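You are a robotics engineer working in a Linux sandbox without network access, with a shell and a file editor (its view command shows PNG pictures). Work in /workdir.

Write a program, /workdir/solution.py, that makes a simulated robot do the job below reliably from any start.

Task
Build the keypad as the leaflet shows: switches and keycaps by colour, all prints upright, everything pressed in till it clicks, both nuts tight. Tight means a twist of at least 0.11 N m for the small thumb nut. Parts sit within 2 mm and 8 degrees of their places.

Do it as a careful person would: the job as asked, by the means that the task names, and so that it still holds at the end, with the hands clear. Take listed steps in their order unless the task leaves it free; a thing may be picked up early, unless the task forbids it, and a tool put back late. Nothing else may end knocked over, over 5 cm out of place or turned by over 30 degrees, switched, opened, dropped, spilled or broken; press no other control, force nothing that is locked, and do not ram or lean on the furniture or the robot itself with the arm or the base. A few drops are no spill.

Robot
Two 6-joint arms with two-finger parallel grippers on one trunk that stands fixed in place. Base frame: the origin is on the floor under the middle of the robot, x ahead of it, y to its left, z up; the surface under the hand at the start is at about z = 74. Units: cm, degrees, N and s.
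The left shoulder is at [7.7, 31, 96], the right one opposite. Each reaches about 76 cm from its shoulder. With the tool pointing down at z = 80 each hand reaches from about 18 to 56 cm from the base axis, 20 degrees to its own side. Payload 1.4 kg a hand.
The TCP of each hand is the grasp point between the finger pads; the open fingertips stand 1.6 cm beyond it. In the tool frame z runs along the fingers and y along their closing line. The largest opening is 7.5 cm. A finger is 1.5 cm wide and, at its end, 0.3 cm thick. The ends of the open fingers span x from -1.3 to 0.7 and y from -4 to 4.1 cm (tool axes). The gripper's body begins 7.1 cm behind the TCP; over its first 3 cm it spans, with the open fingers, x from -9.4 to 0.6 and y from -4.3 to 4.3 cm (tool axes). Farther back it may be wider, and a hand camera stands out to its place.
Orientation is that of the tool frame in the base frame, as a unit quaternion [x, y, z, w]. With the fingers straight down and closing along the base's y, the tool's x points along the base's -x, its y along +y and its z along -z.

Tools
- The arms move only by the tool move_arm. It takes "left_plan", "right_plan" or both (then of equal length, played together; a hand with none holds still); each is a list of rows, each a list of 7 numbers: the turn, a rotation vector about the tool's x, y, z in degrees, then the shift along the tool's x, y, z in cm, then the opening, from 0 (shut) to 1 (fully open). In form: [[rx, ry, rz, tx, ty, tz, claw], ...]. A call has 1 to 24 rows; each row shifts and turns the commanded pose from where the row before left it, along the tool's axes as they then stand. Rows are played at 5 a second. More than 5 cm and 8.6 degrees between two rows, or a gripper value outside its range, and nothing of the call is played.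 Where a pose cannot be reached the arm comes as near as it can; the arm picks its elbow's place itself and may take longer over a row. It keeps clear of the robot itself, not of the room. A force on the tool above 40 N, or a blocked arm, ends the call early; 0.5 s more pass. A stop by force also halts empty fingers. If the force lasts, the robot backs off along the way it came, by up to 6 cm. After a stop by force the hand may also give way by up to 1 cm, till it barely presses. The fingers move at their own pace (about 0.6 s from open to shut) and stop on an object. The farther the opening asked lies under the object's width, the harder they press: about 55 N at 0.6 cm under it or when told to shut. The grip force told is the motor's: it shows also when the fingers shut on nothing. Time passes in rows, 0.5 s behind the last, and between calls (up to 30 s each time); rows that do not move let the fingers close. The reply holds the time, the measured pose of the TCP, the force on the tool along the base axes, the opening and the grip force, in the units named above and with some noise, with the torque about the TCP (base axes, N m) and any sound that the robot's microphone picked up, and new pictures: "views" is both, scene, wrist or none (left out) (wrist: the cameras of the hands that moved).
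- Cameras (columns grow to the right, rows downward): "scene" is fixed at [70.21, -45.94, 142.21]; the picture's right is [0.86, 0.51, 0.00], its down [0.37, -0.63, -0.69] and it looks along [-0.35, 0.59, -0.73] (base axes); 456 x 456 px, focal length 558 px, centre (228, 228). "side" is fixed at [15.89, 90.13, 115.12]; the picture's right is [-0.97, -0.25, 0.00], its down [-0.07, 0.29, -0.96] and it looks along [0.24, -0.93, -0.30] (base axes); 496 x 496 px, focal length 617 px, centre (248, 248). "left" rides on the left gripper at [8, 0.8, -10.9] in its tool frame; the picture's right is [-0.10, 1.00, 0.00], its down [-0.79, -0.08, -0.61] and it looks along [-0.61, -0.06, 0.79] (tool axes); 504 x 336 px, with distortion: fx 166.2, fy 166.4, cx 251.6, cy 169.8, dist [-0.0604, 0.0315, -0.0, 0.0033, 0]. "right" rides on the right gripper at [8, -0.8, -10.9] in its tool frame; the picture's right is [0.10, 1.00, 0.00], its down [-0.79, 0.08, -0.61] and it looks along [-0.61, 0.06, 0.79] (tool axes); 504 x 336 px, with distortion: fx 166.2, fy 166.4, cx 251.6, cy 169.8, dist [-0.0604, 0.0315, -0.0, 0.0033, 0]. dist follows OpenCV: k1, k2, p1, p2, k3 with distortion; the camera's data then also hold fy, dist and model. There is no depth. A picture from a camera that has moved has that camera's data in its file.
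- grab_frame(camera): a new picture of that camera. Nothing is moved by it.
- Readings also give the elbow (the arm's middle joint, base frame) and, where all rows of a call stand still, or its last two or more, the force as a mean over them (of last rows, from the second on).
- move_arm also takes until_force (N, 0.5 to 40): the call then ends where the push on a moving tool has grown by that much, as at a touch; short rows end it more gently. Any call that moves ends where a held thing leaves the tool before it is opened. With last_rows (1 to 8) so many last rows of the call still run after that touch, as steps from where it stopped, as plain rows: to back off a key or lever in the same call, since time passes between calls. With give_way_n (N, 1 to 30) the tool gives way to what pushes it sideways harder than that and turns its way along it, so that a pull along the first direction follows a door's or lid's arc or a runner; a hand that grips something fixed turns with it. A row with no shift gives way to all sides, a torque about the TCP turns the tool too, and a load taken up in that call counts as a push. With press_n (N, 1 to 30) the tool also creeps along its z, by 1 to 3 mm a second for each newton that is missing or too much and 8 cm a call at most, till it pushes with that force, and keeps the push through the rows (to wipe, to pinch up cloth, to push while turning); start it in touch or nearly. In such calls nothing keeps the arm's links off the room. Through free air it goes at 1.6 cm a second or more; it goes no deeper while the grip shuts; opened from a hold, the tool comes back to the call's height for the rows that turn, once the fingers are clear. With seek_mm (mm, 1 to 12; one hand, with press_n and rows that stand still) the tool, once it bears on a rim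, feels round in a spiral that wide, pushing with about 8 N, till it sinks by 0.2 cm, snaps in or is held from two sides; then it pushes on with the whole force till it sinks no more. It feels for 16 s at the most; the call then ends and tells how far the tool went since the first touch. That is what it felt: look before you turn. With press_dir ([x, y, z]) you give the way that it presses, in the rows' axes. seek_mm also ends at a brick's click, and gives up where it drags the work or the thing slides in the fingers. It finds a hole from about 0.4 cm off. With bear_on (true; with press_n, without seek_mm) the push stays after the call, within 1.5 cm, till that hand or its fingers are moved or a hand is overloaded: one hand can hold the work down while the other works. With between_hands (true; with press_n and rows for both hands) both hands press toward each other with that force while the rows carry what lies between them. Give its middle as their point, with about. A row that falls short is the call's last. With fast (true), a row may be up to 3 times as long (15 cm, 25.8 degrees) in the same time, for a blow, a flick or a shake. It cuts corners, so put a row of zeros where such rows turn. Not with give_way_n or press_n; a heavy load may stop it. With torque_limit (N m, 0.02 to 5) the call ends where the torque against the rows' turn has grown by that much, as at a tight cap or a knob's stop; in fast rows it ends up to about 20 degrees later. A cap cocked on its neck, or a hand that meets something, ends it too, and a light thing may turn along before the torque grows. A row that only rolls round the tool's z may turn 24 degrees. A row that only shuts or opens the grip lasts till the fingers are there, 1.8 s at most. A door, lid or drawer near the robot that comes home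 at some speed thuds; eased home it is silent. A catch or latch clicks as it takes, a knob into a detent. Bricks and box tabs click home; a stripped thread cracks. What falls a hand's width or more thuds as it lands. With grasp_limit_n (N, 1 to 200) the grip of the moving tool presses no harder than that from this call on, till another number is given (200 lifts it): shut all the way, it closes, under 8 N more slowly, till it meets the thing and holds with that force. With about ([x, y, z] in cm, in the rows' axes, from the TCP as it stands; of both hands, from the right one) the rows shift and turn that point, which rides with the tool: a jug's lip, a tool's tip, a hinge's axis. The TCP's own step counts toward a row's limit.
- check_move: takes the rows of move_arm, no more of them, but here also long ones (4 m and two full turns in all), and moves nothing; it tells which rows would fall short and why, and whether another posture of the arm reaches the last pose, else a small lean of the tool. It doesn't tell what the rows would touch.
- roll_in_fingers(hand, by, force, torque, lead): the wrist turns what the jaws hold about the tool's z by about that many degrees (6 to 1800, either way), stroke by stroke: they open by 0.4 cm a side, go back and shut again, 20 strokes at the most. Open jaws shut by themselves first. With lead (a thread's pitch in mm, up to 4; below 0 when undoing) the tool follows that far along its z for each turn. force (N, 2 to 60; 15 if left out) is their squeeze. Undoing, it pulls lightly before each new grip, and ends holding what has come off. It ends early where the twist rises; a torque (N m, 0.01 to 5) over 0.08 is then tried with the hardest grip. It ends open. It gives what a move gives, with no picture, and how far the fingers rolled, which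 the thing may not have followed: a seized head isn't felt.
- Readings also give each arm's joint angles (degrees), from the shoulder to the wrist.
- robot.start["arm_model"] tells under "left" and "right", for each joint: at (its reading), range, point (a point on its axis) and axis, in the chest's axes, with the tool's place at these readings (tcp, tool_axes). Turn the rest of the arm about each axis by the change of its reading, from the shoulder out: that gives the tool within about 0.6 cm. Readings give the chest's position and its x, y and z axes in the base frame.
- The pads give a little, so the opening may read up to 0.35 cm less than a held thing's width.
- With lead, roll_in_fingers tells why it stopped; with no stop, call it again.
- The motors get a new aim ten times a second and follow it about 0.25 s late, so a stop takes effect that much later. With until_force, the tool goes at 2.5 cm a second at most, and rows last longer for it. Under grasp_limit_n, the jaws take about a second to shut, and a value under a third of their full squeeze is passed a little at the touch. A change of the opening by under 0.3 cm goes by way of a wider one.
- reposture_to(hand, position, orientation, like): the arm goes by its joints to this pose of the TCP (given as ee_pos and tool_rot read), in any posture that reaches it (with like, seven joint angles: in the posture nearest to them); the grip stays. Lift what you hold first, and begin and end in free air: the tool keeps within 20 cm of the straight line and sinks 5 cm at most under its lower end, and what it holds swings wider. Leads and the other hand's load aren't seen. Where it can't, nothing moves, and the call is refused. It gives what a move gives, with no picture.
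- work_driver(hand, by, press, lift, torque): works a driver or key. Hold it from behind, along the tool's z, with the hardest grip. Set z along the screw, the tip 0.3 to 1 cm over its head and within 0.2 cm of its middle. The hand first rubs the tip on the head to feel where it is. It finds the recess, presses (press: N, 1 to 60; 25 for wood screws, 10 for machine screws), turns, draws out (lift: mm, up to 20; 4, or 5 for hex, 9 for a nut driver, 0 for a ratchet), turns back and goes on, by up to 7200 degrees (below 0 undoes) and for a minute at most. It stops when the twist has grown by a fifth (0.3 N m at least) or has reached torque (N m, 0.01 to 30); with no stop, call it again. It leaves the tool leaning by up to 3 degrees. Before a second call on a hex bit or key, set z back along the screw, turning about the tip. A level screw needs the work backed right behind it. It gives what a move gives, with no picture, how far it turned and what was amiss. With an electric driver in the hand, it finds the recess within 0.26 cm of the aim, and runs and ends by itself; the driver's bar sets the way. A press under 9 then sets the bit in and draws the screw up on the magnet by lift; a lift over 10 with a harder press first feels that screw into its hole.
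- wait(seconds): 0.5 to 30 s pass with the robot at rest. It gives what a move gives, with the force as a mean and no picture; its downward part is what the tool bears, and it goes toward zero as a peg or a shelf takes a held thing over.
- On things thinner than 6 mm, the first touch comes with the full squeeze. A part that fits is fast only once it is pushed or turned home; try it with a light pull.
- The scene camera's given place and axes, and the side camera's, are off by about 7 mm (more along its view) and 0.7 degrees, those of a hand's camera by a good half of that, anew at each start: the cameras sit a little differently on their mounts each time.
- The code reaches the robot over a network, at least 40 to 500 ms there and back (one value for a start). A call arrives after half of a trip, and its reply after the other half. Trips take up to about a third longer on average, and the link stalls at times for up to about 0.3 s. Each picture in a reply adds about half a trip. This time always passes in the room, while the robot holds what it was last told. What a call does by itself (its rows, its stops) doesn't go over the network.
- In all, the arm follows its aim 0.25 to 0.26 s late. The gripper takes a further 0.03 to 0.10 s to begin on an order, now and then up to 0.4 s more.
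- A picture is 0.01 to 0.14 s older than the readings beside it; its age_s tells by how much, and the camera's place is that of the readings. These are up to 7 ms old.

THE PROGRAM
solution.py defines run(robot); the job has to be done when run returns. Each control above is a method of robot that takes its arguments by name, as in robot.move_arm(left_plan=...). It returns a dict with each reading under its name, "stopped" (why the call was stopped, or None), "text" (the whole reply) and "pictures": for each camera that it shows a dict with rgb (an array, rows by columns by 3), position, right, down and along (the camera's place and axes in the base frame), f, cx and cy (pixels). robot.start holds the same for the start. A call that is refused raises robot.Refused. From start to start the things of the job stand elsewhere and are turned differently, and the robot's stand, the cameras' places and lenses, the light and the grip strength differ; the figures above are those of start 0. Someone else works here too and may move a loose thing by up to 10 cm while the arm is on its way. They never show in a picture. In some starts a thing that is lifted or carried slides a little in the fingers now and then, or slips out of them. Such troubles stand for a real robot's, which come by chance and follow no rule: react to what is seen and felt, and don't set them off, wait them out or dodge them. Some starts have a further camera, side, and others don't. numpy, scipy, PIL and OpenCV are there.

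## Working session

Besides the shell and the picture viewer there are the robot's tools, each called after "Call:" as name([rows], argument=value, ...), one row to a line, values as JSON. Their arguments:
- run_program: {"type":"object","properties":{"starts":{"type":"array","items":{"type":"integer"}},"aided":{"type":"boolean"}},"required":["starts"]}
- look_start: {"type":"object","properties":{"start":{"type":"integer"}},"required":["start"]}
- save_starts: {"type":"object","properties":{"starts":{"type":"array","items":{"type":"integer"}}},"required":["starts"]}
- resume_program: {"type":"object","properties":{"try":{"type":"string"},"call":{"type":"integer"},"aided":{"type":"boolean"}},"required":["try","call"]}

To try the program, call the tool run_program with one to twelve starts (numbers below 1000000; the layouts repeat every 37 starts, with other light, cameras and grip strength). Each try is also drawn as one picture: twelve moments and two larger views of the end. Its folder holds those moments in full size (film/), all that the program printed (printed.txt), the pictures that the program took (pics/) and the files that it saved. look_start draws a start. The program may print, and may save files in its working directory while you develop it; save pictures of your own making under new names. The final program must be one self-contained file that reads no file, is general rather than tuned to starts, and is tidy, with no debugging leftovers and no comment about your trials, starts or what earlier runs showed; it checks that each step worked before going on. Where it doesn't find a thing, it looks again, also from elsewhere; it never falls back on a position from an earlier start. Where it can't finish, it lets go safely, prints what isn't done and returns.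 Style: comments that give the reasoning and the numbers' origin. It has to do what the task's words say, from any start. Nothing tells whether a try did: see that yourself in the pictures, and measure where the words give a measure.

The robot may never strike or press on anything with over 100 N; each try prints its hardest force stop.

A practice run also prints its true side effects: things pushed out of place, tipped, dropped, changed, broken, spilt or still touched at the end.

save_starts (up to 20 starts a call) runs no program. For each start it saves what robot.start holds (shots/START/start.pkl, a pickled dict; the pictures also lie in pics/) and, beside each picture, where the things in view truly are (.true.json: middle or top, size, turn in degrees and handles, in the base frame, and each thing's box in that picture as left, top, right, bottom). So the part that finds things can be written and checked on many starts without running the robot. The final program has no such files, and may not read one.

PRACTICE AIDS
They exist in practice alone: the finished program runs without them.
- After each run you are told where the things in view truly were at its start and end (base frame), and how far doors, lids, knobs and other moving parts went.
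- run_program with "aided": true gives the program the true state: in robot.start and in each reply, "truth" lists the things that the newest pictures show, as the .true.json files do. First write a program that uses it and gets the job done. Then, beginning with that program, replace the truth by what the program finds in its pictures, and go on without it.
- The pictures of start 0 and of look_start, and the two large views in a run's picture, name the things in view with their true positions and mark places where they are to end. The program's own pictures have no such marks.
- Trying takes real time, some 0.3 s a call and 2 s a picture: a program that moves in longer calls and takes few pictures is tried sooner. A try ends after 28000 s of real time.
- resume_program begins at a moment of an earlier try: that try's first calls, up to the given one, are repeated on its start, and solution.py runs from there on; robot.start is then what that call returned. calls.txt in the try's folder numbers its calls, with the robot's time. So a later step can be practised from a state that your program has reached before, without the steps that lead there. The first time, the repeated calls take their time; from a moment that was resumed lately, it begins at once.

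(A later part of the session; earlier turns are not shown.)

```bash
cd /workdir; cp -r src old/src_035; for s in 1036 1006 1033 1007 1009 1013 1015 1016 1021 1023 1025 1035; do echo "=== $s"; grep -E "TROUBLE|GAVE|TAKE OUT|WRITE|SLACK|NOT THERE|END|CRASH|stray|right |pop|thud|!!" runs/035_start$s/log.txt | cut -c1-170 | head -${N:-45}; done 2>&1 | head -230
```

```text
=== 1036
  plan plate cost 3.94 right 180 -8 (0, 0, 0) direct
  IN plate right residual [-0.08 -0.06  0.04] [-0.07  0.06 -0.05] [n 84 t 179 real 226 cpu 19 loose 0]
  !! 183 ['stopped in row 20 (left hand): the torque grew by the amount asked; the commanded pose is now the measured one']
  !! 187 ['stopped in row 4 (left hand): the torque grew by the amount asked; the commanded pose is now the measured one']
  plan nut cost 0.00 right 0 0 (0, 0, 0) direct
  IN nut right residual [-0.13 -0.08  0.15] [ 0.14  0.08 -0.14] [n 223 t 493 real 778 cpu 27 loose 0]
SCREW right 0 240 [n 227 t 498 real 788 cpu 29 loose 0]
  !! 282 ['stopped in row 21 (right hand): the torque grew by the amount asked; the commanded pose is now the measured one']
  !! 286 ['stopped in row 4 (right hand): the torque grew by the amount asked; the commanded pose is now the measured one']
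  twist stopped in row 4 (right hand): the torque grew by the amount asked; the commanded pose is now the measured one T [-0.12, 0.03, -0.03] at 14.74 
  plan display cost 0.47 right 90 8 (0, 0, 0) direct
  IN display right residual [-0.04 -0.08  0.17] [ 0.08  0.06 -0.16] [n 310 t 724 real 1203 cpu 31 loose -1]
  plan controller cost 3.05 right 0 0 (0, 0, 0) ('via', '[29.60 -5.00 74.00 yaw 0.0 tilt 0.0]', 'left', 0, 0, 0)
  plan blue cap cost 0.94 right 180 8 (0, 0, 0) direct
  TROUBLE the blue cap finds no hole [n 638 t 1272 real 2047 cpu 44 loose 0]
  plan blue cap cost 0.59 right 180 8 (0, 0, 0) direct
  TROUBLE the blue cap finds no hole [n 750 t 1470 real 2348 cpu 47 loose 0]
  plan blue cap cost 0.32 right 180 0 (0, 0, 0) direct
  TROUBLE the blue cap finds no hole [n 863 t 1668 real 2687 cpu 50 loose 0]
  plan blue cap cost 0.18 right 180 0 (0, 0, 0) direct
  !! 880 ['stopped in row 1 (right hand): the held thing left the tool; the commanded pose is now the measured one']
  TROUBLE the blue cap has slipped [n 880 t 1695 real 2719 cpu 51 loose 0]
  plan blue cap cost 2.73 right 0 0 (0, 0, 0) ('via', '[29.60 -1.80 74.00 yaw 0.0 tilt 0.0]', 'left', 0, 0, 0)
  TROUBLE the print of the blue cap points another way [n 895 t 1720 real 2743 cpu 54 loose 0]
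  plan blue cap cost 0.24 right 180 0 (0, 0, 0) direct
  TROUBLE the blue cap finds no hole [n 982 t 1878 real 3057 cpu 56 loose 0]
  plan blue cap cost 0.18 right 180 0 (0, 0, 0) direct
  TROUBLE the blue cap finds no hole [n 1080 t 2053 real 3380 cpu 58 loose 0]
  plan blue cap cost 0.18 right 180 0 (0, 0, 0) direct
  TROUBLE the blue cap finds no hole [n 1175 t 2224 real 3707 cpu 61 loose 0]
  plan blue cap cost 0.18 right 180 0 (0, 0, 0) direct
  TROUBLE the blue cap finds no hole [n 1272 t 2398 real 4039 cpu 64 loose 0]
  plan blue cap cost 0.19 right 180 0 (0, 0, 0) direct
  TROUBLE the blue cap finds no hole [n 1372 t 2576 real 4375 cpu 66 loose 0]
  plan blue cap cost 0.18 right 180 0 (0, 0, 0) direct
  TROUBLE the blue cap finds no hole [n 1469 t 2750 real 4740 cpu 69 loose 0]
  plan blue cap cost 0.18 right 180 0 (0, 0, 0) direct
=== 1006
  plan board cost 12.62 right 180 39 (0, 0, 0) direct
  !! 49 ['stopped in row 11 (right hand): the held thing left the tool; the commanded pose is now the measured one']
  TROUBLE the right arm was stopped on its way [n 49 t 99 real 152 cpu 21 loose 0]
  TROUBLE the plate does not lie flat on its studs [n 151 t 253 real 350 cpu 42 loose 0]
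  !! 328 ['stopped in row 13 (left hand): the torque grew by the amount asked; the commanded pose is now the measured one']
  !! 332 ['stopped in row 8 (left hand): the torque grew by the amount asked; the commanded pose is now the measured one']
  NOT THERE nut [61.95 9.74 74.00 yaw 0.0 tilt 0.0] {'base': (0.88, 115)}
  TROUBLE the nut is not where it was [n 347 t 597 real 1136 cpu 59 loose 0]
  plan nut cost 2.94 right 330 24 (0, 0, 0) direct
  IN nut right residual [ 0.27  0.31 -0.04] [ 0.4   0.07 -0.07] [n 431 t 729 real 1340 cpu 66 loose 0]
  stray? nut 0.51 [43.11 12.71 77.14 yaw 84.9 tilt 81.4]
  stray! nut 0.57 [44.17 12.68 77.35 yaw -94.9 tilt 100.9] [n 492 t 841 real 1524 cpu 76 loose 0]
  right nut cost 9.09 left 0 0.25 39 -32 tilt 100.86 -> 29.86
  TROUBLE the nut has fallen off its stud [n 510 t 867 real 1556 cpu 77 loose 0]
  !! 599 ['stopped in row 18 (left hand): the torque grew by the amount asked; the commanded pose is now the measured one']
  !! 603 ['stopped in row 4 (left hand): the torque grew by the amount asked; the commanded pose is now the measured one']
  plan display cost 5.28 right 270 -24 (0, 0, 0) ('via', '[39.20 -6.60 74.00 yaw -150.0 tilt 0.0]', 'left', 180, 16, 0)
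     .. opened heard: pop
     .. opened heard: pop
SLACKEN left 96 [n 698 t 1201 real 2108 cpu 95 loose 1]
SLACKEN left 96 [n 708 t 1220 real 2136 cpu 99 loose 1]
  NOT THERE green switch [37.73 17.87 73.99 yaw 71.8 tilt 0.0] {'base': (0.66, 44)}
  TROUBLE the green switch is not where it was [n 767 t 1303 real 2274 cpu 104 loose 0]
  stray! green switch 0.46 [49.44 13.99 73.90 yaw -7.0 tilt 2.1] [n 780 t 1321 real 2295 cpu 106 loose 0]
  NOT THERE red switch [38.77 22.95 73.99 yaw -15.2 tilt 0.0] {'base': (0.95, 77)}
  TROUBLE the red switch is not where it was [n 887 t 1466 real 2546 cpu 115 loose 0]
  !! 960 ['stopped in row 18 (left hand): the torque grew by the amount asked; the commanded pose is now the measured one']
  !! 964 ['stopped in row 8 (left hand): the torque grew by the amount asked; the commanded pose is now the measured one']
  !! 979 ['stopped in row 7 (left hand): the torque grew by the amount asked; the commanded pose is now the measured one']
  !! 983 ['stopped in row 4 (left hand): the torque grew by the amount asked; the commanded pose is now the measured one']
  NOT THERE green cap [70.10 4.62 74.02 yaw -2.5 tilt 0.0] {'base': (0.79, 81)}
  plan green cap cost 4.33 right 0 -8 (0, 0, 0) ('via', '[29.60 -0.20 74.00 yaw 90.0 tilt 0.0]', 'left', 180, 16, 0)
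  plan orange cap cost 5.28 right 90 32 (0, 0, 0) ('via', '[37.60 -1.80 74.00 yaw 30.0 tilt 0.0]', 'left', 180, 8, 0)
  plan red cap cost 3.90 right 270 8 (0, 0, 0) ('via', '[29.60 -0.20 74.00 yaw 90.0 tilt 0.0]', 'left', 180, 8, 0)
  plan white cap cost 4.07 right 90 0 (0, 0, 0) ('via', '[37.60 -1.80 74.00 yaw -150.0 tilt 0.0]', 'left', 180, 8, 0)
   tap aim [0. 0.] at [-0.13  0.06 -0.21] F 2.60 heard: pop
  TROUBLE a catch has let go under the taps [n 1375 t 2132 real 3565 cpu 145 loose 1]
   poke 14 white switch [-0.2  -0.02 -0.21] F [-1.5  0.3 12.8] heard: pop [n 1502 t 2287 real 3765 cpu 151 loose 2]
SLACKEN left 48 [n 1505 t 2290 real 3778 cpu 155 loose 2]
SLACKEN left 88 [n 1518 t 2310 real 3809 cpu 158 loose 2]
WRITE OFF [n 1881 t 2749 real 4470 cpu 171 loose 2]
  NOT THERE white cap [42.08 18.83 74.00 yaw 91.8 tilt 0.0] {'base': (0.73, 65)}
  TROUBLE the white cap is not where it was [n 1885 t 2755 real 4477 cpu 173 loose 2]
  !! 1923 ['stopped in row 3 (left hand): the torque grew by the amount asked; the commanded pose is now the measured one']
  !! 1927 ['stopped in row 4 (left hand): the torque grew by the amount asked; the commanded pose is now the measured one']
=== 1033
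  plan board cost 6.64 right 0 8 (-4, 0, 0) direct
  IN board right residual [ 0.01  0.13 -0.44] [-0.07  0.12  0.44] [n 78 t 145 real 215 cpu 27 loose 0]
  plan plate cost 3.14 right 180 -8 (0, 0, 0) direct
  IN plate right residual [ 0.05 -0.09  0.02] [ 0.05  0.09 -0.01] [n 102 t 182 real 262 cpu 32 loose 0]
  plan nut cost 2.77 right 0 24 (0, 0, 0) direct
  IN nut right residual [-0.07  0.07  0.2 ] [ 0.14  0.08 -0.15] [n 193 t 319 real 492 cpu 37 loose 0]
SCREW right 8 224 [n 197 t 323 real 505 cpu 39 loose 0]
  !! 264 ['stopped in row 14 (right hand): the torque grew by the amount asked; the commanded pose is now the measured one']
  !! 268 ['stopped in row 4 (right hand): the torque grew by the amount asked; the commanded pose is now the measured one']
  twist stopped in row 4 (right hand): the torque grew by the amount asked; the commanded pose is now the measured one T [0.01, -0.09, -0.02] at -1.70 
  !! 352 ['stopped in row 18 (left hand): the torque grew by the amount asked; the commanded pose is now the measured one']
  !! 356 ['stopped in row 4 (left hand): the torque grew by the amount asked; the commanded pose is now the measured one']
  plan display cost 0.00 right 0 0 (0, 0, 0) direct
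  IN display right residual [-0.27  0.13  0.17] [ 0.26  0.13 -0.17] [n 415 t 759 real 1371 cpu 49 loose -1]
  plan green switch cost 2.03 right 0 0 (0, 0, 0) direct
  IN green switch right residual [-0.28  0.17  0.06] [ 0.27  0.17 -0.05] [n 556 t 950 real 1662 cpu 56 loose 0]
   touch green switch right 0 [-0.02  0.16 -0.2 ] F [-1.1 -0.3  2.7] 
  plan white switch cost 4.43 right 0 24 (0, 0, 0) direct
  NOT THERE white switch [52.43 -0.14 74.00 yaw 4.2 tilt 0.0] {'base': (0.66, 65)}
  TROUBLE the white switch is not where it was [n 689 t 1113 real 1908 cpu 62 loose 0]
  plan white switch cost 4.63 right 0 24 (0, 0, 0) direct
  IN white switch right residual [0.01 0.02 0.07] [ 0.02  0.02 -0.06] [n 713 t 1142 real 1951 cpu 64 loose 0]
   touch white switch right 24 [-0.06  0.06 -0.19] F [-0.2 -1.4  3.2] heard: snap
  plan blue cap cost 3.43 right 270 24 (0, 0, 0) ('via', '[39.20 -11.40 74.00 yaw 60.0 tilt 0.0]', 'right', 0, 0, 0)
  plan blue cap cost 0.31 right 0 0 (0, 0, 0) direct
  IN blue cap right residual [0.17 0.05 0.01] [-0.17  0.05 -0.01] [n 760 t 1200 real 2045 cpu 67 loose 0]
   touch blue cap right 0 [-0.09  0.1  -0.32] F [2.1 0.5 1.5] 
  plan green cap cost 3.67 right 90 24 (0, 0, 0) ('via', '[39.20 -11.40 74.00 yaw 0.0 tilt 0.0]', 'right', 0, 8, 0)
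  plan green cap cost 0.57 right 0 0 (0, 0, 0) direct
  IN green cap right residual [ 0.15  0.08 -0.13] [-0.14  0.07  0.13] [n 806 t 1259 real 2129 cpu 72 loose 0]
   touch green cap right 0 [-0.06  0.1  -0.35] F [-1.  -0.9  0.9] 
  plan yellow cap cost 0.89 right 0 8 (0, 0, 0) direct
  IN yellow cap right residual [ 0.12 -0.01 -0.05] [-0.12 -0.    0.03] [n 836 t 1297 real 2190 cpu 73 loose 0]
   touch yellow cap right 8 [ 0.01  0.07 -0.32] F [0.7 0.4 3.5] 
  TROUBLE no hand can bring the orange cap to its place [n 849 t 1314 real 2213 cpu 74 loose 0]
  NOT THERE orange cap [49.86 -30.72 73.99 yaw 11.6 tilt 0.0] {'base': (0.66, 59)}
  stray? orange cap 0.10 [45.43 1.24 76.78 yaw 19.5 tilt 9.9]
  stray? orange cap 0.09 [45.50 1.09 77.16 yaw 11.3 tilt 16.8]
  plan orange cap cost 14.56 right 180 0 (0, 0, 0) direct
  TROUBLE a finger stands on something [n 883 t 1366 real 2278 cpu 82 loose 0]
  plan orange cap cost 14.07 right 180 8 (0, 0, 0) ('via', '[39.20 -11.40 74.00 yaw 120.0 tilt 0.0]', 'right', 0, 8, 0)
  !! 895 ['stopped in row 1 (right hand): the force on the tool passed its limit at 40 N (the readings are from after the stop); the commanded pose is now the measured on
  plan orange cap cost 1.10 right 0 8 (0, 0, 0) direct
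  IN orange cap right residual [ 0.18  0.05 -0.12] [-0.2   0.05  0.1 ] [n 930 t 1426 real 2368 cpu 87 loose 0]
   touch orange cap right 8 [-0.    0.16 -0.41] F [-0.2  0.   0.8] 
=== 1007
  !! 190 ['stopped in row 20 (left hand): the torque grew by the amount asked; the commanded pose is now the measured one']
  !! 194 ['stopped in row 8 (left hand): the torque grew by the amount asked; the commanded pose is now the measured one']
  plan nut cost 1.67 right 0 16 (0, 0, 0) direct
  IN nut right residual [ 0.06 -0.07  0.18] [ 0.05 -0.04 -0.19] [n 224 t 411 real 739 cpu 32 loose 0]
  !! 284 ['stopped in row 20 (left hand): the torque grew by the amount asked; the commanded pose is now the measured one']
  !! 301 ['stopped in row 3 (left hand): the torque grew by the amount asked; the commanded pose is now the measured one']
  !! 305 ['stopped in row 4 (left hand): the torque grew by the amount asked; the commanded pose is now the measured one']
  NOT THERE white switch [44.16 19.62 73.99 yaw 27.0 tilt 0.0] {'base': (0.89, 109)}
  TROUBLE the white switch is not where it was [n 526 t 870 real 1505 cpu 46 loose 0]
  plan orange cap cost 2.04 right 180 16 (0, 0, 0) direct
  IN orange cap right residual [ 0.04 -0.03 -0.11] [0.07 0.03 0.09] [n 686 t 1061 real 1791 cpu 54 loose 0]
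   touch orange cap right 16 [ 0.19 -0.09 -0.31] F [-0.8 -2.1  3.5] 
  plan white cap cost 1.12 right 180 8 (0, 0, 0) direct
  IN white cap right residual [ 0.04  0.04 -0.08] [ 0.05 -0.04  0.07] [n 751 t 1142 real 1907 cpu 57 loose 0]
   touch white cap right 8 [ 0.07 -0.07 -0.34] F [-0.7 -1.   2.4] 
END [n 818 t 1232 real 2043 cpu 62 loose 0]
=== 1009
  plan nut cost 3.56 right 0 24 (0, 0, 0) ('via', '[29.60 6.20 74.00 yaw 120.0 tilt 0.0]', 'left', 120, 0, 0)
  NOT THERE nut [29.75 5.90 74.00 yaw 119.4 tilt 0.0] {'base': (0.87, 39)}
  TROUBLE the nut is not where it was [n 128 t 228 real 307 cpu 26 loose 0]
  !! 210 ['stopped in row 20 (left hand): the torque grew by the amount asked; the commanded pose is now the measured one']
  !! 214 ['stopped in row 4 (left hand): the torque grew by the amount asked; the commanded pose is now the measured one']
  stray? nut 0.65 [45.75 14.95 76.71 yaw -2.7 tilt 4.2]
  stray! nut 0.10 [45.98 14.96 76.51 yaw 5.1 tilt 1.8] [n 232 t 463 real 813 cpu 34 loose 0]
SCREW right 8 232 [n 265 t 514 real 885 cpu 41 loose 0]
  !! 317 ['stopped in row 23 (right hand): the torque grew by the amount asked; the commanded pose is now the measured one']
  !! 321 ['stopped in row 11 (right hand): the torque grew by the amount asked; the commanded pose is now the measured one']
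  twist stopped in row 11 (right hand): the torque grew by the amount asked; the commanded pose is now the measured one T [0.16, 0.07, 0.0] at 0.47 
     .. opened heard: pop
   press sunk 0.26 of 0.45 F [-0.2  0.4  5.5] heard: pop
SLACKEN left 88 [n 443 t 841 real 1498 cpu 49 loose 1]
SLACKEN right 96 [n 456 t 864 real 1532 cpu 51 loose 1]
  !! 652 ['stopped in row 3 (left hand): the torque grew by the amount asked; the commanded pose is now the measured one']
  !! 656 ['stopped in row 4 (left hand): the torque grew by the amount asked; the commanded pose is now the measured one']
  !! 672 ['stopped in row 5 (left hand): the torque grew by the amount asked; the commanded pose is now the measured one']
  !! 676 ['stopped in row 4 (left hand): the torque grew by the amount asked; the commanded pose is now the measured one']
  plan green cap cost 4.47 right 90 39 (0, 0, 0) ('via', '[31.20 6.20 74.00 yaw 0.0 tilt 0.0]', 'left', 0, 0, 0)
  plan yellow cap cost 2.90 right 0 0 (0, 0, 0) ('via', '[31.20 6.20 74.00 yaw 0.0 tilt 0.0]', 'left', 0, 0, 0)
  plan orange cap cost 2.92 right 180 24 (0, 0, 0) direct
  IN orange cap right residual [ 0.01 -0.12 -0.08] [0.05 0.12 0.07] [n 858 t 1431 real 2402 cpu 76 loose 0]
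   touch orange cap right 24 [ 0.16 -0.08 -0.32] F [-0.5 -1.4  5.5] 
  plan red cap cost 3.10 right 180 -8 (0, 0, 0) ('via', '[36.00 -1.80 74.00 yaw -90.0 tilt 0.0]', 'left', 0, 0, 0)
END [n 1093 t 1765 real 2927 cpu 88 loose 0]
=== 1013
  plan board cost 7.57 right 180 0 (4, 0, 0) direct
  IN board right residual [-0.02  0.07 -0.31] [-0.02 -0.06  0.32] [n 54 t 101 real 134 cpu 14 loose 0]
  plan plate cost 3.72 right 180 -8 (-4, 0, 0) direct
  IN plate right residual [-0.35  0.11  0.03] [-0.34 -0.11 -0.08] [n 83 t 142 real 205 cpu 19 loose 0]
  !! 172 ['stopped in row 8 (left hand): the torque grew by the amount asked; the commanded pose is now the measured one']
  !! 176 ['stopped in row 4 (left hand): the torque grew by the amount asked; the commanded pose is now the measured one']
  plan nut cost 4.63 right 270 0 (0, 0, 0) direct
  IN nut right residual [-0.19  0.04  0.15] [ 0.14  0.13 -0.14] [n 206 t 390 real 708 cpu 26 loose 0]
SCREW right 0 232 [n 210 t 394 real 718 cpu 29 loose 0]
  !! 263 ['stopped in row 19 (right hand): the torque grew by the amount asked; the commanded pose is now the measured one']
  !! 267 ['stopped in row 4 (right hand): the torque grew by the amount asked; the commanded pose is now the measured one']
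  twist stopped in row 4 (right hand): the torque grew by the amount asked; the commanded pose is now the measured one T [-0.05, 0.0, 0.0] at 14.79 
  plan display cost 0.47 right 90 8 (0, 0, 0) direct
  IN display right residual [-0.07 -0.08  0.14] [ 0.08  0.09 -0.12] [n 297 t 586 real 1089 cpu 32 loose -1]
     .. opened heard: pop
   touch display right 0 [ 0.02 -0.01 -0.12] F [-0.3 -0.9  4.3] heard: snap
     .. risen heard: pop
SLACKEN left 96 [n 317 t 611 real 1124 cpu 34 loose 1]
SLACKEN right 96 [n 330 t 634 real 1158 cpu 37 loose 1]
   touch display right 0 [ 0.03  0.   -0.21] F [ 0.  -0.3  0.9] 
  plan controller cost 2.56 right 270 0 (0, 0, 0) ('via', '[44.00 -24.20 74.00 yaw 180.0 tilt 0.0]', 'right', 180, 0, 0)
  plan controller cost 0.00 right 180 0 (0, 0, 0) direct
  IN controller right residual [-0.09  0.08  0.18] [-0.1  -0.08 -0.18] [n 398 t 721 real 1287 cpu 42 loose -1]
  plan green switch cost 1.71 right 0 0 (0, 0, 0) direct
  IN green switch right residual [-0.25  0.18 -0.01] [-0.24 -0.18  0.01] [n 479 t 830 real 1481 cpu 44 loose 0]
   touch green switch right 0 [ 0.02 -0.12 -0.18] F [-1.4 -0.8  2.7] heard: snap
  plan orange switch cost 1.81 right 90 0 (0, 0, 0) direct
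  IN orange switch right residual [-0.13  0.08 -0.1 ] [-0.13 -0.08  0.11] [n 559 t 932 real 1664 cpu 47 loose 0]
   touch orange switch right 0 [-0.04 -0.04 -0.2 ] F [-1.1 -0.2  4.7] heard: snap
  plan white switch cost 3.39 right 0 16 (0, 0, 0) direct
  IN white switch right residual [-0.02 -0.01  0.09] [-0.05  0.02 -0.08] [n 630 t 1028 real 1831 cpu 51 loose -1]
     .. eased heard: pop
   touch white switch right 0 [-0.06  0.01 -0.17] F [-0.9  1.2  5.1] heard: snap
SCREW right 0 88 [n 643 t 1043 real 1861 cpu 52 loose 0]
  !! 653 ['stopped in row 20 (right hand): the torque grew by the amount asked; the commanded pose is now the measured one']
  !! 657 ['stopped in row 4 (right hand): the torque grew by the amount asked; the commanded pose is now the measured one']
  twist stopped in row 4 (right hand): the torque grew by the amount asked; the commanded pose is now the measured one T [0.07, -0.14, -0.01] at -1.13 
SCREW right 8 88 [n 660 t 1070 real 1915 cpu 55 loose 0]
  !! 675 ['stopped in row 3 (right hand): the torque grew by the amount asked; the commanded pose is now the measured one']
  !! 679 ['stopped in row 4 (right hand): the torque grew by the amount asked; the commanded pose is now the measured one']
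  twist stopped in row 4 (right hand): the torque grew by the amount asked; the commanded pose is now the measured one T [-0.07, 0.1, -0.02] at -1.08 
  plan blue cap cost 0.59 right 180 8 (0, 0, 0) direct
  IN blue cap right residual [-0.04  0.12 -0.12] [-0.02 -0.12  0.12] [n 709 t 1136 real 2011 cpu 56 loose 0]
   touch blue cap right 8 [ 0.09 -0.15 -0.33] F [-0.6 -1.2  3.8] 
  plan green cap cost 1.10 right 180 8 (0, 0, 0) direct
=== 1015
  plan board cost 11.88 right 180 32 (0, 0, 0) direct
  IN board right residual [ 0.11  0.11 -0.36] [ 0.28 -0.11  0.24] [n 55 t 108 real 144 cpu 19 loose 0]
  plan plate cost 9.65 right 0 32 (4, 0, 0) ('via', '[36.86 13.28 75.94 yaw 5.4 tilt 0.3]', 'left', 0, -8, -4)
  !! 191 ['stopped in row 17 (left hand): the torque grew by the amount asked; the commanded pose is now the measured one']
  !! 195 ['stopped in row 4 (left hand): the torque grew by the amount asked; the commanded pose is now the measured one']
  plan nut cost 0.07 right 330 0 (0, 0, 0) direct
  IN nut right residual [-0.29 -0.05  0.2 ] [ 0.19  0.22 -0.2 ] [n 228 t 435 real 757 cpu 42 loose 0]
SCREW right 0 240 [n 232 t 439 real 766 cpu 43 loose 0]
  !! 287 ['stopped in row 21 (right hand): the torque grew by the amount asked; the commanded pose is now the measured one']
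```

```bash
cd /workdir; grep -n "PART blue switch" runs/035_start1036/log.txt; awk '/PART blue switch/{f=1} f' runs/035_start1036/log.txt | cut -c1-150 | head -22; echo ....; awk '/PART blue cap/{f=1} f' runs/035_start1036/log.txt | cut -c1-150 | head -48
```

```text
152:PART blue switch [33.52 25.00 74.00 yaw 89.3 tilt 0.0] votes [0.] [n 357 t 806 real 1309 cpu 35 loose 0]
PART blue switch [33.52 25.00 74.00 yaw 89.3 tilt 0.0] votes [0.] [n 357 t 806 real 1309 cpu 35 loose 0]
  plan blue switch cost 1.69 left 270 0 (0, 0, 0) direct
  identify blue switch -> blue switch 1.18 votes [0.]
  lowered 0 [-0.08 -0.17  0.24] [0.16 0.04 0.  ]
  grip 1.44 off [-0.17  0.04 -0.  ] F [-1.3  0.4  0.3]
  in hand 7 0.74 1.00 [ 0.17 -0.04 -0.43] [-0.04  0.   -0.01]
  pad [35.66 3.71 74.04 yaw -76.7 tilt 0.2] (0.82, 117) slip [0.08 0.07 0.08] [ 0.02  0.02 -0.01] [n 368 t 824 real 1330 cpu 36 loose 0]
  in hand 1 0.86 0.93 [-0.01 -0.16 -0.34] [-0.02 -0.01 -0.  ]
   ref aim [-0.39 -0.09] at [-0.38 -0.17 -0.14] F 3.60 
   tap aim [0. 0.] at [ 0.02  0.07 -0.43] F 2.60 
   press sunk 0.37 of 0.45 F [-0.5  0.   7.8] 
  IN blue switch left residual [0.03 0.05 0.02] [-0.03  0.05 -0.02] [n 376 t 837 real 1353 cpu 36 loose 0]
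  lowered 0 [-0.11 -0.23  0.17] [ 0.1   0.01 -0.03]
   touch blue switch left 0 [-0.06  0.   -0.09] F [-1.3  0.9  4.1] heard: snap
PART green switch [39.15 21.28 73.99 yaw -16.3 tilt 0.0] votes [0.] [n 386 t 852 real 1378 cpu 36 loose 0]
  plan green switch cost 1.69 left 0 0 (0, 0, 0) direct
  identify green switch -> green switch 1.04 votes [0.]
  lowered 0 [-0.1  -0.44  0.08] [ 0.19 -0.03 -0.04]
  grip 1.44 off [-0.21  0.03  0.04] F [-1.  -0.1 -0.4]
  in hand 7 0.82 1.00 [-0.03 -0.01  0.04] [-0.01 -0.   -0.01]
  pad [35.66 3.71 74.04 yaw -76.8 tilt 0.2] (0.84, 127) slip [ 0.01  0.07 -0.06] [-0.03 -0.03 -0.03] [n 397 t 870 real 1398 cpu 37 loose 0]
  in hand 1 0.64 0.79 [-0.02  0.04 -0.32] [-0.01 -0.01 -0.  ]
....
PART blue cap [48.88 -4.21 73.99 yaw -24.1 tilt 0.0] votes [ 2.26 11.62  2.21 14.01] [n 529 t 1083 real 1726 cpu 42 loose 0]
  plan blue cap cost 0.94 right 180 8 (0, 0, 0) direct
  identify blue cap -> blue cap 1.08 votes [ 2.53 13.47  2.47 16.15]
  lowered 0 [-0.05 -0.28 -0.34] [ 0.11 -0.01  0.1 ]
  grip 1.71 off [-0.05 -0.11 -0.09] F [-1.5 -0.7  0.8]
  in hand 7 1.00 0.90 [ 0.02 -0.09 -0.2 ] [ 0.05 -0.01  0.01]
  pad [35.76 3.31 74.04 yaw -76.9 tilt 0.2] (0.63, 56) slip [0.14 0.04 0.01] [-0.01  0.09 -0.05] [n 543 t 1108 real 1755 cpu 43 loose 0]
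  in hand 1 0.60 0.70 [-0.03 -0.07  0.17] [ 0.01  0.   -0.  ]
   ref aim [-0.23 -0.57] at [-0.19 -0.52  0.05] F 3.50 
   tap aim [0. 0.] at [-0.01 -0.07 -0.11] F 3.10 
   tap aim [0.   0.03] at [-0.02  0.1  -0.07] F 2.20 
   tap aim [0.02 0.  ] at [ 0.13  0.03 -0.09] F 3.60 
   tap aim [-0.02  0.  ] at [-0.07 -0.11 -0.07] F 1.90 
   tap aim [0. 0.] at [-0.03 -0.12 -0.1 ] F 1.80 
   tap aim [0.   0.03] at [-0.   -0.03 -0.12] F 2.30 
   tap aim [-0.08  0.03] at [-0.04  0.04 -0.11] F 3.80 
   tap aim [ 0.08 -0.03] at [-0.02 -0.12 -0.08] F 3.20 
   tap aim [0.08 0.  ] at [ 0.04 -0.05 -0.11] F 2.80 
   tap aim [-0.12  0.03] at [ 0.03 -0.07 -0.11] F 2.40 
   tap aim [-0.12  0.03] at [ 0.    0.07 -0.08] F 1.90 
   tap aim [-0.12  0.03] at [-0.09  0.01 -0.11] F 2.90 
   tap aim [0.1 0.1] at [-0.07  0.06 -0.09] F 2.20 
   tap aim [0.1 0.1] at [ 0.    0.08 -0.11] F 2.20 
  pad [35.68 3.23 74.04 yaw -76.8 tilt 0.1] (0.71, 57) slip [0.03 0.19 0.02] [ 0.01  0.02 -0.14] [n 566 t 1151 real 1836 cpu 43 loose 0]
  in hand 7 1.00 0.98 [-0.09  0.22  0.31] [ 0.01  0.   -0.01]
  pad [35.80 3.17 74.04 yaw -77.6 tilt 0.1] (0.62, 56) slip [0.04 0.05 0.01] [-0.02  0.01 -0.06] [n 568 t 1155 real 1843 cpu 43 loose 0]
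   ref aim [-0.23 -0.56] at [-0.35 -0.54 -0.13] F 1.60 
   tap aim [ 0.12 -0.08] at [ 0.05 -0.11 -0.13] F 2.80 
   tap aim [0.1 0.1] at [-0.    0.03 -0.11] F 3.70 
   tap aim [0.1  0.12] at [ 0.12 -0.02 -0.12] F 3.40 
   tap aim [0.1  0.15] at [ 0.06  0.03 -0.11] F 2.60 
   tap aim [-0.17  0.  ] at [-0.06 -0.07 -0.09] F 1.80 
   tap aim [0.1  0.15] at [-0.05  0.07 -0.12] F 5.70 
   tap aim [0.1  0.15] at [ 0.14  0.29 -0.08] F 3.30 
   tap aim [0.1  0.15] at [ 0.07  0.17 -0.09] F 3.20 
   tap aim [-0.17  0.  ] at [-0.19 -0.05 -0.11] F 3.10 
   tap aim [-0.15  0.12] at [-0.11  0.07 -0.11] F 2.70 
   tap aim [ 0.15 -0.12] at [-0.02 -0.07 -0.12] F 4.30 
   tap aim [ 0.15 -0.12] at [ 0.1   0.02 -0.07] F 1.70 
   tap aim [ 0.15 -0.12] at [ 0.07 -0.03 -0.06] F 2.50 
   tap aim [ 0.15 -0.15] at [ 0.01 -0.1  -0.12] F 2.50 
  pad [35.83 2.78 74.04 yaw -76.6 tilt 0.1] (0.58, 44) slip [0.12 0.11 0.04] [-0.01  0.07 -0.05] [n 599 t 1208 real 1936 cpu 44 loose 0]
  in hand 7 1.00 0.97 [ 0.04  0.08 -0.17] [-0.   -0.    0.01]
  pad [35.83 3.09 74.04 yaw -77.2 tilt 0.1] (0.68, 63) slip [-0.02  0.04 -0.  ] [-0.   -0.05 -0.04] [n 601 t 1212 real 1942 cpu 44 loose 0]
   ref aim [-0.23 -0.56] at [-0.25 -0.6  -0.1 ] F 2.50 
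   tap aim [ 0.17 -0.12] at [ 0.07 -0.06 -0.12] F 3.70 
   tap aim [-0.08  0.2 ] at [-0.01  0.03 -0.12] F 3.10 
   tap aim [-0.08  0.2 ] at [-0.13  0.1  -0.11] F 1.80 
```

View /workdir/runs/035_start1036/film.png

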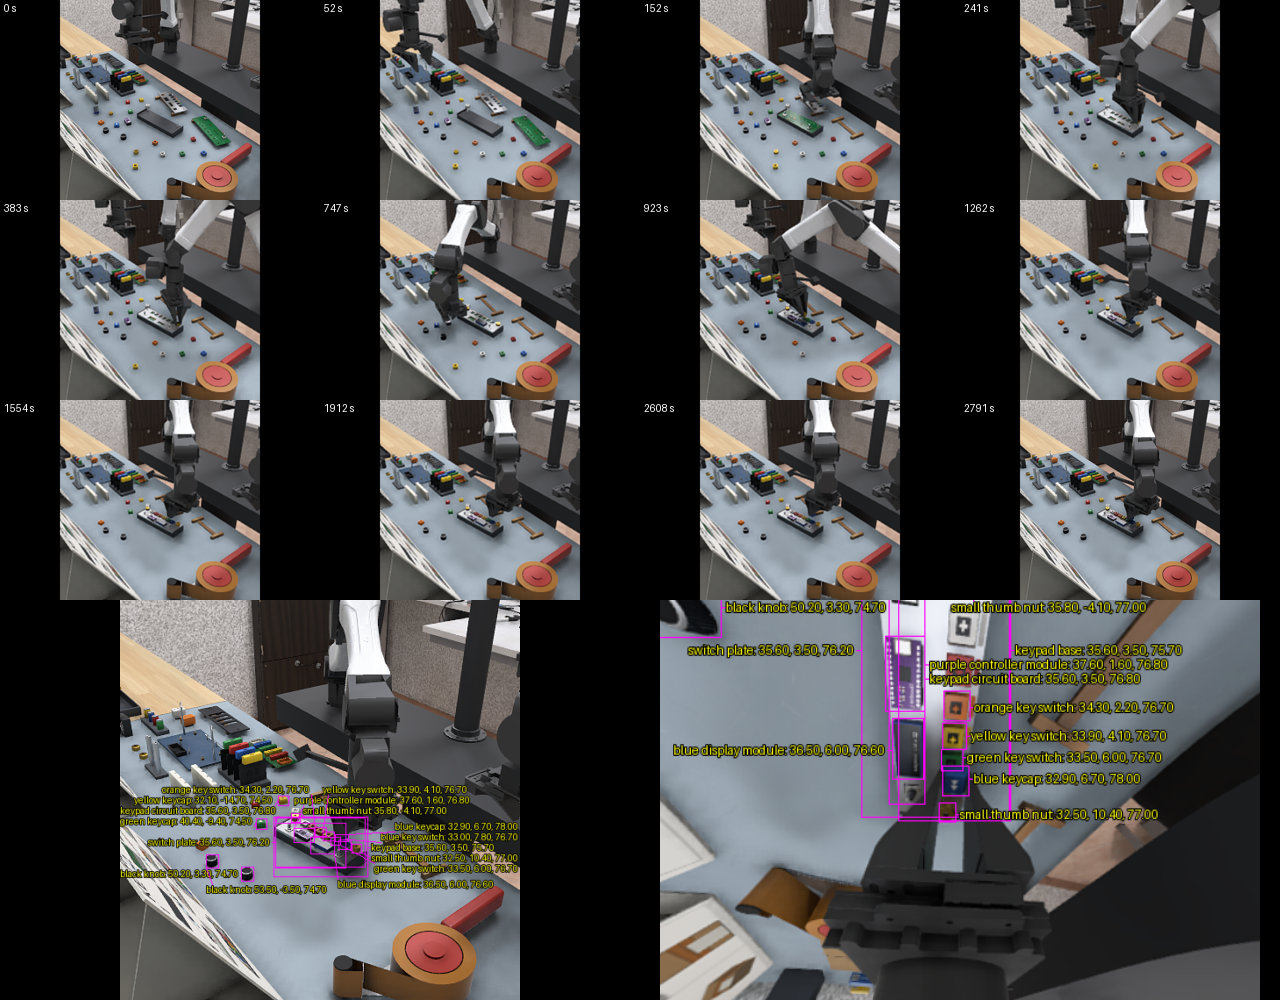

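```bash
cd /workdir; grep -E "^  pad|^PART" runs/035_start1036/log.txt | cut -c1-130 | sed -n 1,60p | awk '{print}' | sed 's/slip.*\[n/[n/' | cut -c1-90; cat tools/show.py
```

```text
PART board [23.73 17.58 75.26 yaw 77.3 tilt 0.4] votes [0.] [n 33 t 74 real 99 cpu 11 loos
  pad [35.84 3.63 74.05 yaw -77.3 tilt 0.1] (0.83, 95) [n 47 t 112 real 142 cpu 15 lo
PART plate [23.35 -5.23 75.26 yaw -102.0 tilt 0.2] votes [0.] [n 61 t 136 real 174 cpu 15 
  pad [35.78 3.59 74.05 yaw -77.4 tilt 0.1] (0.78, 159) [n 75 t 163 real 207 cpu 19 l
PART nut [50.80 12.17 74.02 yaw 0.0 tilt 0.0] votes [0.] [n 96 t 197 real 247 cpu 19 loose
  pad [35.80 3.75 74.05 yaw -76.7 tilt 0.1] (0.9, 131) [n 114 t 230 real 282 cpu 22 l
  pad [35.76 3.73 74.05 yaw -76.9 tilt 0.1] (0.93, 284) [n 132 t 261 real 320 cpu 24 
PART nut [47.29 -12.34 74.01 yaw 0.0 tilt 0.0] votes [0.] [n 189 t 430 real 694 cpu 24 loo
  pad [35.73 3.73 74.05 yaw -76.9 tilt 0.1] (0.82, 283) [n 208 t 466 real 733 cpu 27 
  pad [35.74 3.68 74.05 yaw -76.9 tilt 0.1] (0.87, 278) [n 229 t 505 real 795 cpu 29 loo
PART display [51.10 -17.38 73.97 yaw 71.2 tilt 0.1] votes [0.01 1.13] [n 288 t 687 real 11
  pad [35.68 3.67 74.05 yaw -76.9 tilt 0.1] (0.81, 272) [n 302 t 710 real 1182 cpu 31
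PART controller [44.73 -3.82 74.00 yaw 79.9 tilt 0.1] votes [4.41 0.23] [n 313 t 729 real 
PART controller [30.19 -4.93 74.00 yaw 0.1 tilt 0.0] votes [5.26 0.3 ] [n 334 t 766 real 1
  pad [35.69 3.69 74.04 yaw -76.8 tilt 0.1] (0.98, 232) [n 347 t 790 real 1286 cpu 35
PART blue switch [33.52 25.00 74.00 yaw 89.3 tilt 0.0] votes [0.] [n 357 t 806 real 1309 c
  pad [35.66 3.71 74.04 yaw -76.7 tilt 0.2] (0.82, 117) [n 368 t 824 real 1330 cpu 36 lo
PART green switch [39.15 21.28 73.99 yaw -16.3 tilt 0.0] votes [0.] [n 386 t 852 real 1378
  pad [35.66 3.71 74.04 yaw -76.8 tilt 0.2] (0.84, 127) [n 397 t 870 real 1398 cpu 37
PART yellow switch [53.98 17.71 73.99 yaw 64.7 tilt 0.1] votes [0.] [n 414 t 896 real 1443
  pad [35.63 3.74 74.04 yaw -76.9 tilt 0.2] (0.85, 126) [n 428 t 919 real 1468 cpu 38 lo
PART orange switch [43.13 12.04 73.98 yaw 19.1 tilt 0.1] votes [0.] [n 447 t 950 real 1534
  pad [35.62 3.62 74.04 yaw -76.8 tilt 0.2] (0.84, 119) [n 463 t 974 real 1563 cpu 39 loos
PART red switch [31.49 17.72 73.99 yaw -20.3 tilt 0.0] votes [0.] [n 475 t 994 real 1593 c
  pad [35.61 3.67 74.04 yaw -77.0 tilt 0.2] (0.88, 121) [n 487 t 1014 real 1616 cpu 41 l
PART white switch [44.42 17.88 73.99 yaw 68.8 tilt 0.1] votes [0.] [n 507 t 1046 real 1677
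  pad [35.63 3.71 74.04 yaw -76.9 tilt 0.2] (0.91, 107) [n 519 t 1067 real 1702 cpu 4
PART blue cap [48.88 -4.21 73.99 yaw -24.1 tilt 0.0] votes [ 2.26 11.62  2.21 14.01] [n 52
  pad [35.76 3.31 74.04 yaw -76.9 tilt 0.2] (0.63, 56) [n 543 t 1108 real 1755 cpu 43 lo
  pad [35.68 3.23 74.04 yaw -76.8 tilt 0.1] (0.71, 57) [n 566 t 1151 real 1836 cpu 43 lo
  pad [35.80 3.17 74.04 yaw -77.6 tilt 0.1] (0.62, 56) [n 568 t 1155 real 1843 cpu 43 lo
  pad [35.83 2.78 74.04 yaw -76.6 tilt 0.1] (0.58, 44) [n 599 t 1208 real 1936 cpu 44 lo
  pad [35.83 3.09 74.04 yaw -77.2 tilt 0.1] (0.68, 63) [n 601 t 1212 real 1942 cpu 44
PART blue cap [42.13 -17.60 74.00 yaw 150.4 tilt 0.0] votes [16.15  2.53 13.47  2.47] [n 6
  pad [35.70 3.26 74.04 yaw -77.3 tilt 0.1] (0.67, 61) [n 657 t 1306 real 2088 cpu 45
  pad [35.66 3.20 74.04 yaw -76.8 tilt 0.1] (0.77, 60) [n 659 t 1310 real 2095 cpu 45 lo
  pad [35.76 3.17 74.04 yaw -77.2 tilt 0.1] (0.7, 63) [n 661 t 1315 real 2101 cpu 46 loo
  pad [35.66 3.19 74.04 yaw -76.9 tilt 0.1] (0.73, 59) [n 684 t 1357 real 2170 cpu 46
  pad [35.79 3.14 74.04 yaw -77.8 tilt 0.1] (0.67, 61) [n 686 t 1361 real 2176 cpu 46 lo
  pad [35.65 3.22 74.04 yaw -76.7 tilt 0.1] (0.74, 60) [n 713 t 1409 real 2253 cpu 47
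  pad [35.75 3.17 74.04 yaw -77.4 tilt 0.1] (0.66, 60) [n 715 t 1413 real 2259 cpu 47 lo
PART blue cap [42.24 -17.58 74.00 yaw 150.4 tilt 0.0] votes [18.34  2.76 15.33  2.7 ] [n 7
  pad [35.79 3.03 74.04 yaw -77.6 tilt 0.1] (0.77, 70) [n 768 t 1503 real 2393 cpu 49
  pad [35.80 2.67 74.04 yaw -76.9 tilt 0.1] (0.62, 52) [n 791 t 1546 real 2476 cpu 49 lo
  pad [35.86 2.94 74.04 yaw -77.1 tilt 0.1] (0.77, 71) [n 793 t 1550 real 2483 cpu 49 lo
  pad [35.71 3.03 74.04 yaw -76.9 tilt 0.1] (0.69, 65) [n 828 t 1609 real 2584 cpu 49
  pad [35.87 2.95 74.04 yaw -77.3 tilt 0.1] (0.73, 68) [n 830 t 1613 real 2591 cpu 50 lo
PART blue cap [42.71 -17.70 74.00 yaw -179.6 tilt 0.0] votes [20.7   3.   17.22  2.94] [n 
PART blue cap [42.22 -17.97 74.00 yaw 2.1 tilt 0.0] votes [1.26 0.32 1.26 0.31] [n 887 t 1
PART blue cap [42.15 -17.96 74.00 yaw -0.0 tilt 0.0] votes [3.15 0.58 3.63 0.57] [n 896 t 
  pad [35.76 3.16 74.05 yaw -77.1 tilt 0.1] (0.75, 68) [n 907 t 1741 real 2770 cpu 55 lo
  pad [35.63 3.16 74.05 yaw -76.8 tilt 0.1] (0.76, 65) [n 930 t 1783 real 2864 cpu 55
  pad [35.79 3.03 74.05 yaw -77.1 tilt 0.1] (0.72, 66) [n 932 t 1788 real 2872 cpu 55 lo
  pad [35.64 3.12 74.05 yaw -77.1 tilt 0.1] (0.69, 59) [n 957 t 1832 real 2968 cpu 56
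  pad [35.80 3.06 74.05 yaw -77.1 tilt 0.1] (0.73, 67) [n 959 t 1837 real 2976 cpu 56
PART blue cap [42.17 -17.98 74.00 yaw -179.5 tilt 0.0] votes [6.09 0.87 5.1  0.88] [n 989 
  pad [35.77 3.15 74.05 yaw -77.2 tilt 0.1] (0.76, 68) [n 1003 t 1913 real 3099 cpu 57 l
  pad [35.74 2.79 74.05 yaw -77.0 tilt 0.1] (0.67, 56) [n 1026 t 1956 real 3174 cpu 57 l
  pad [35.86 2.86 74.05 yaw -77.4 tilt 0.1] (0.68, 63) [n 1028 t 1960 real 3179 cpu 5
  pad [35.74 2.73 74.05 yaw -76.9 tilt 0.1] (0.6, 50) [n 1055 t 2008 real 3277 cpu 58 lo
"""python show.py RUN n n n ... : shots with the map drawn in -> /tmp/show.png"""
from replay import *
D,arms=load(sys.argv[1]); ims=[]
if len(sys.argv)==2: print([(s['n'],s['arm'][0],s['hold'] and s['hold'][0]) for s in D['shots']]); sys.exit()
crop=eval(os.environ.get('CROP','(92,0,412,240)')); sc=int(os.environ.get('SC',2))
for n in map(int,sys.argv[2:]):
    S=min(D['shots'],key=lambda s:abs(s['n']-n)); a,sh=restore(S,arms)
    items=[(t.shape,t.pose,(0,255,255)) for t in things_of(S)] if os.environ.get('MAP','1')=='1' else []
    if S['hold'] and os.environ.get('HOLD','1')=='1': items.append((SHAPES[S['hold'][0]],sh.pose*a.mount.inv()*Pose(*S['hold'][2:])))
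    im=np.ascontiguousarray(draw(sh,items,sc,crop)); cv2.putText(im,str(S['n']),(5,20),0,0.7,(0,0,255),2); ims.append(im)
k=int(os.environ.get('COLS',2)); ims+=[ims[0]*0]*(-len(ims)%k)
cv2.imwrite('/tmp/show.png',np.vstack([np.hstack(ims[i:i+k]) for i in range(0,len(ims),k)]))
```

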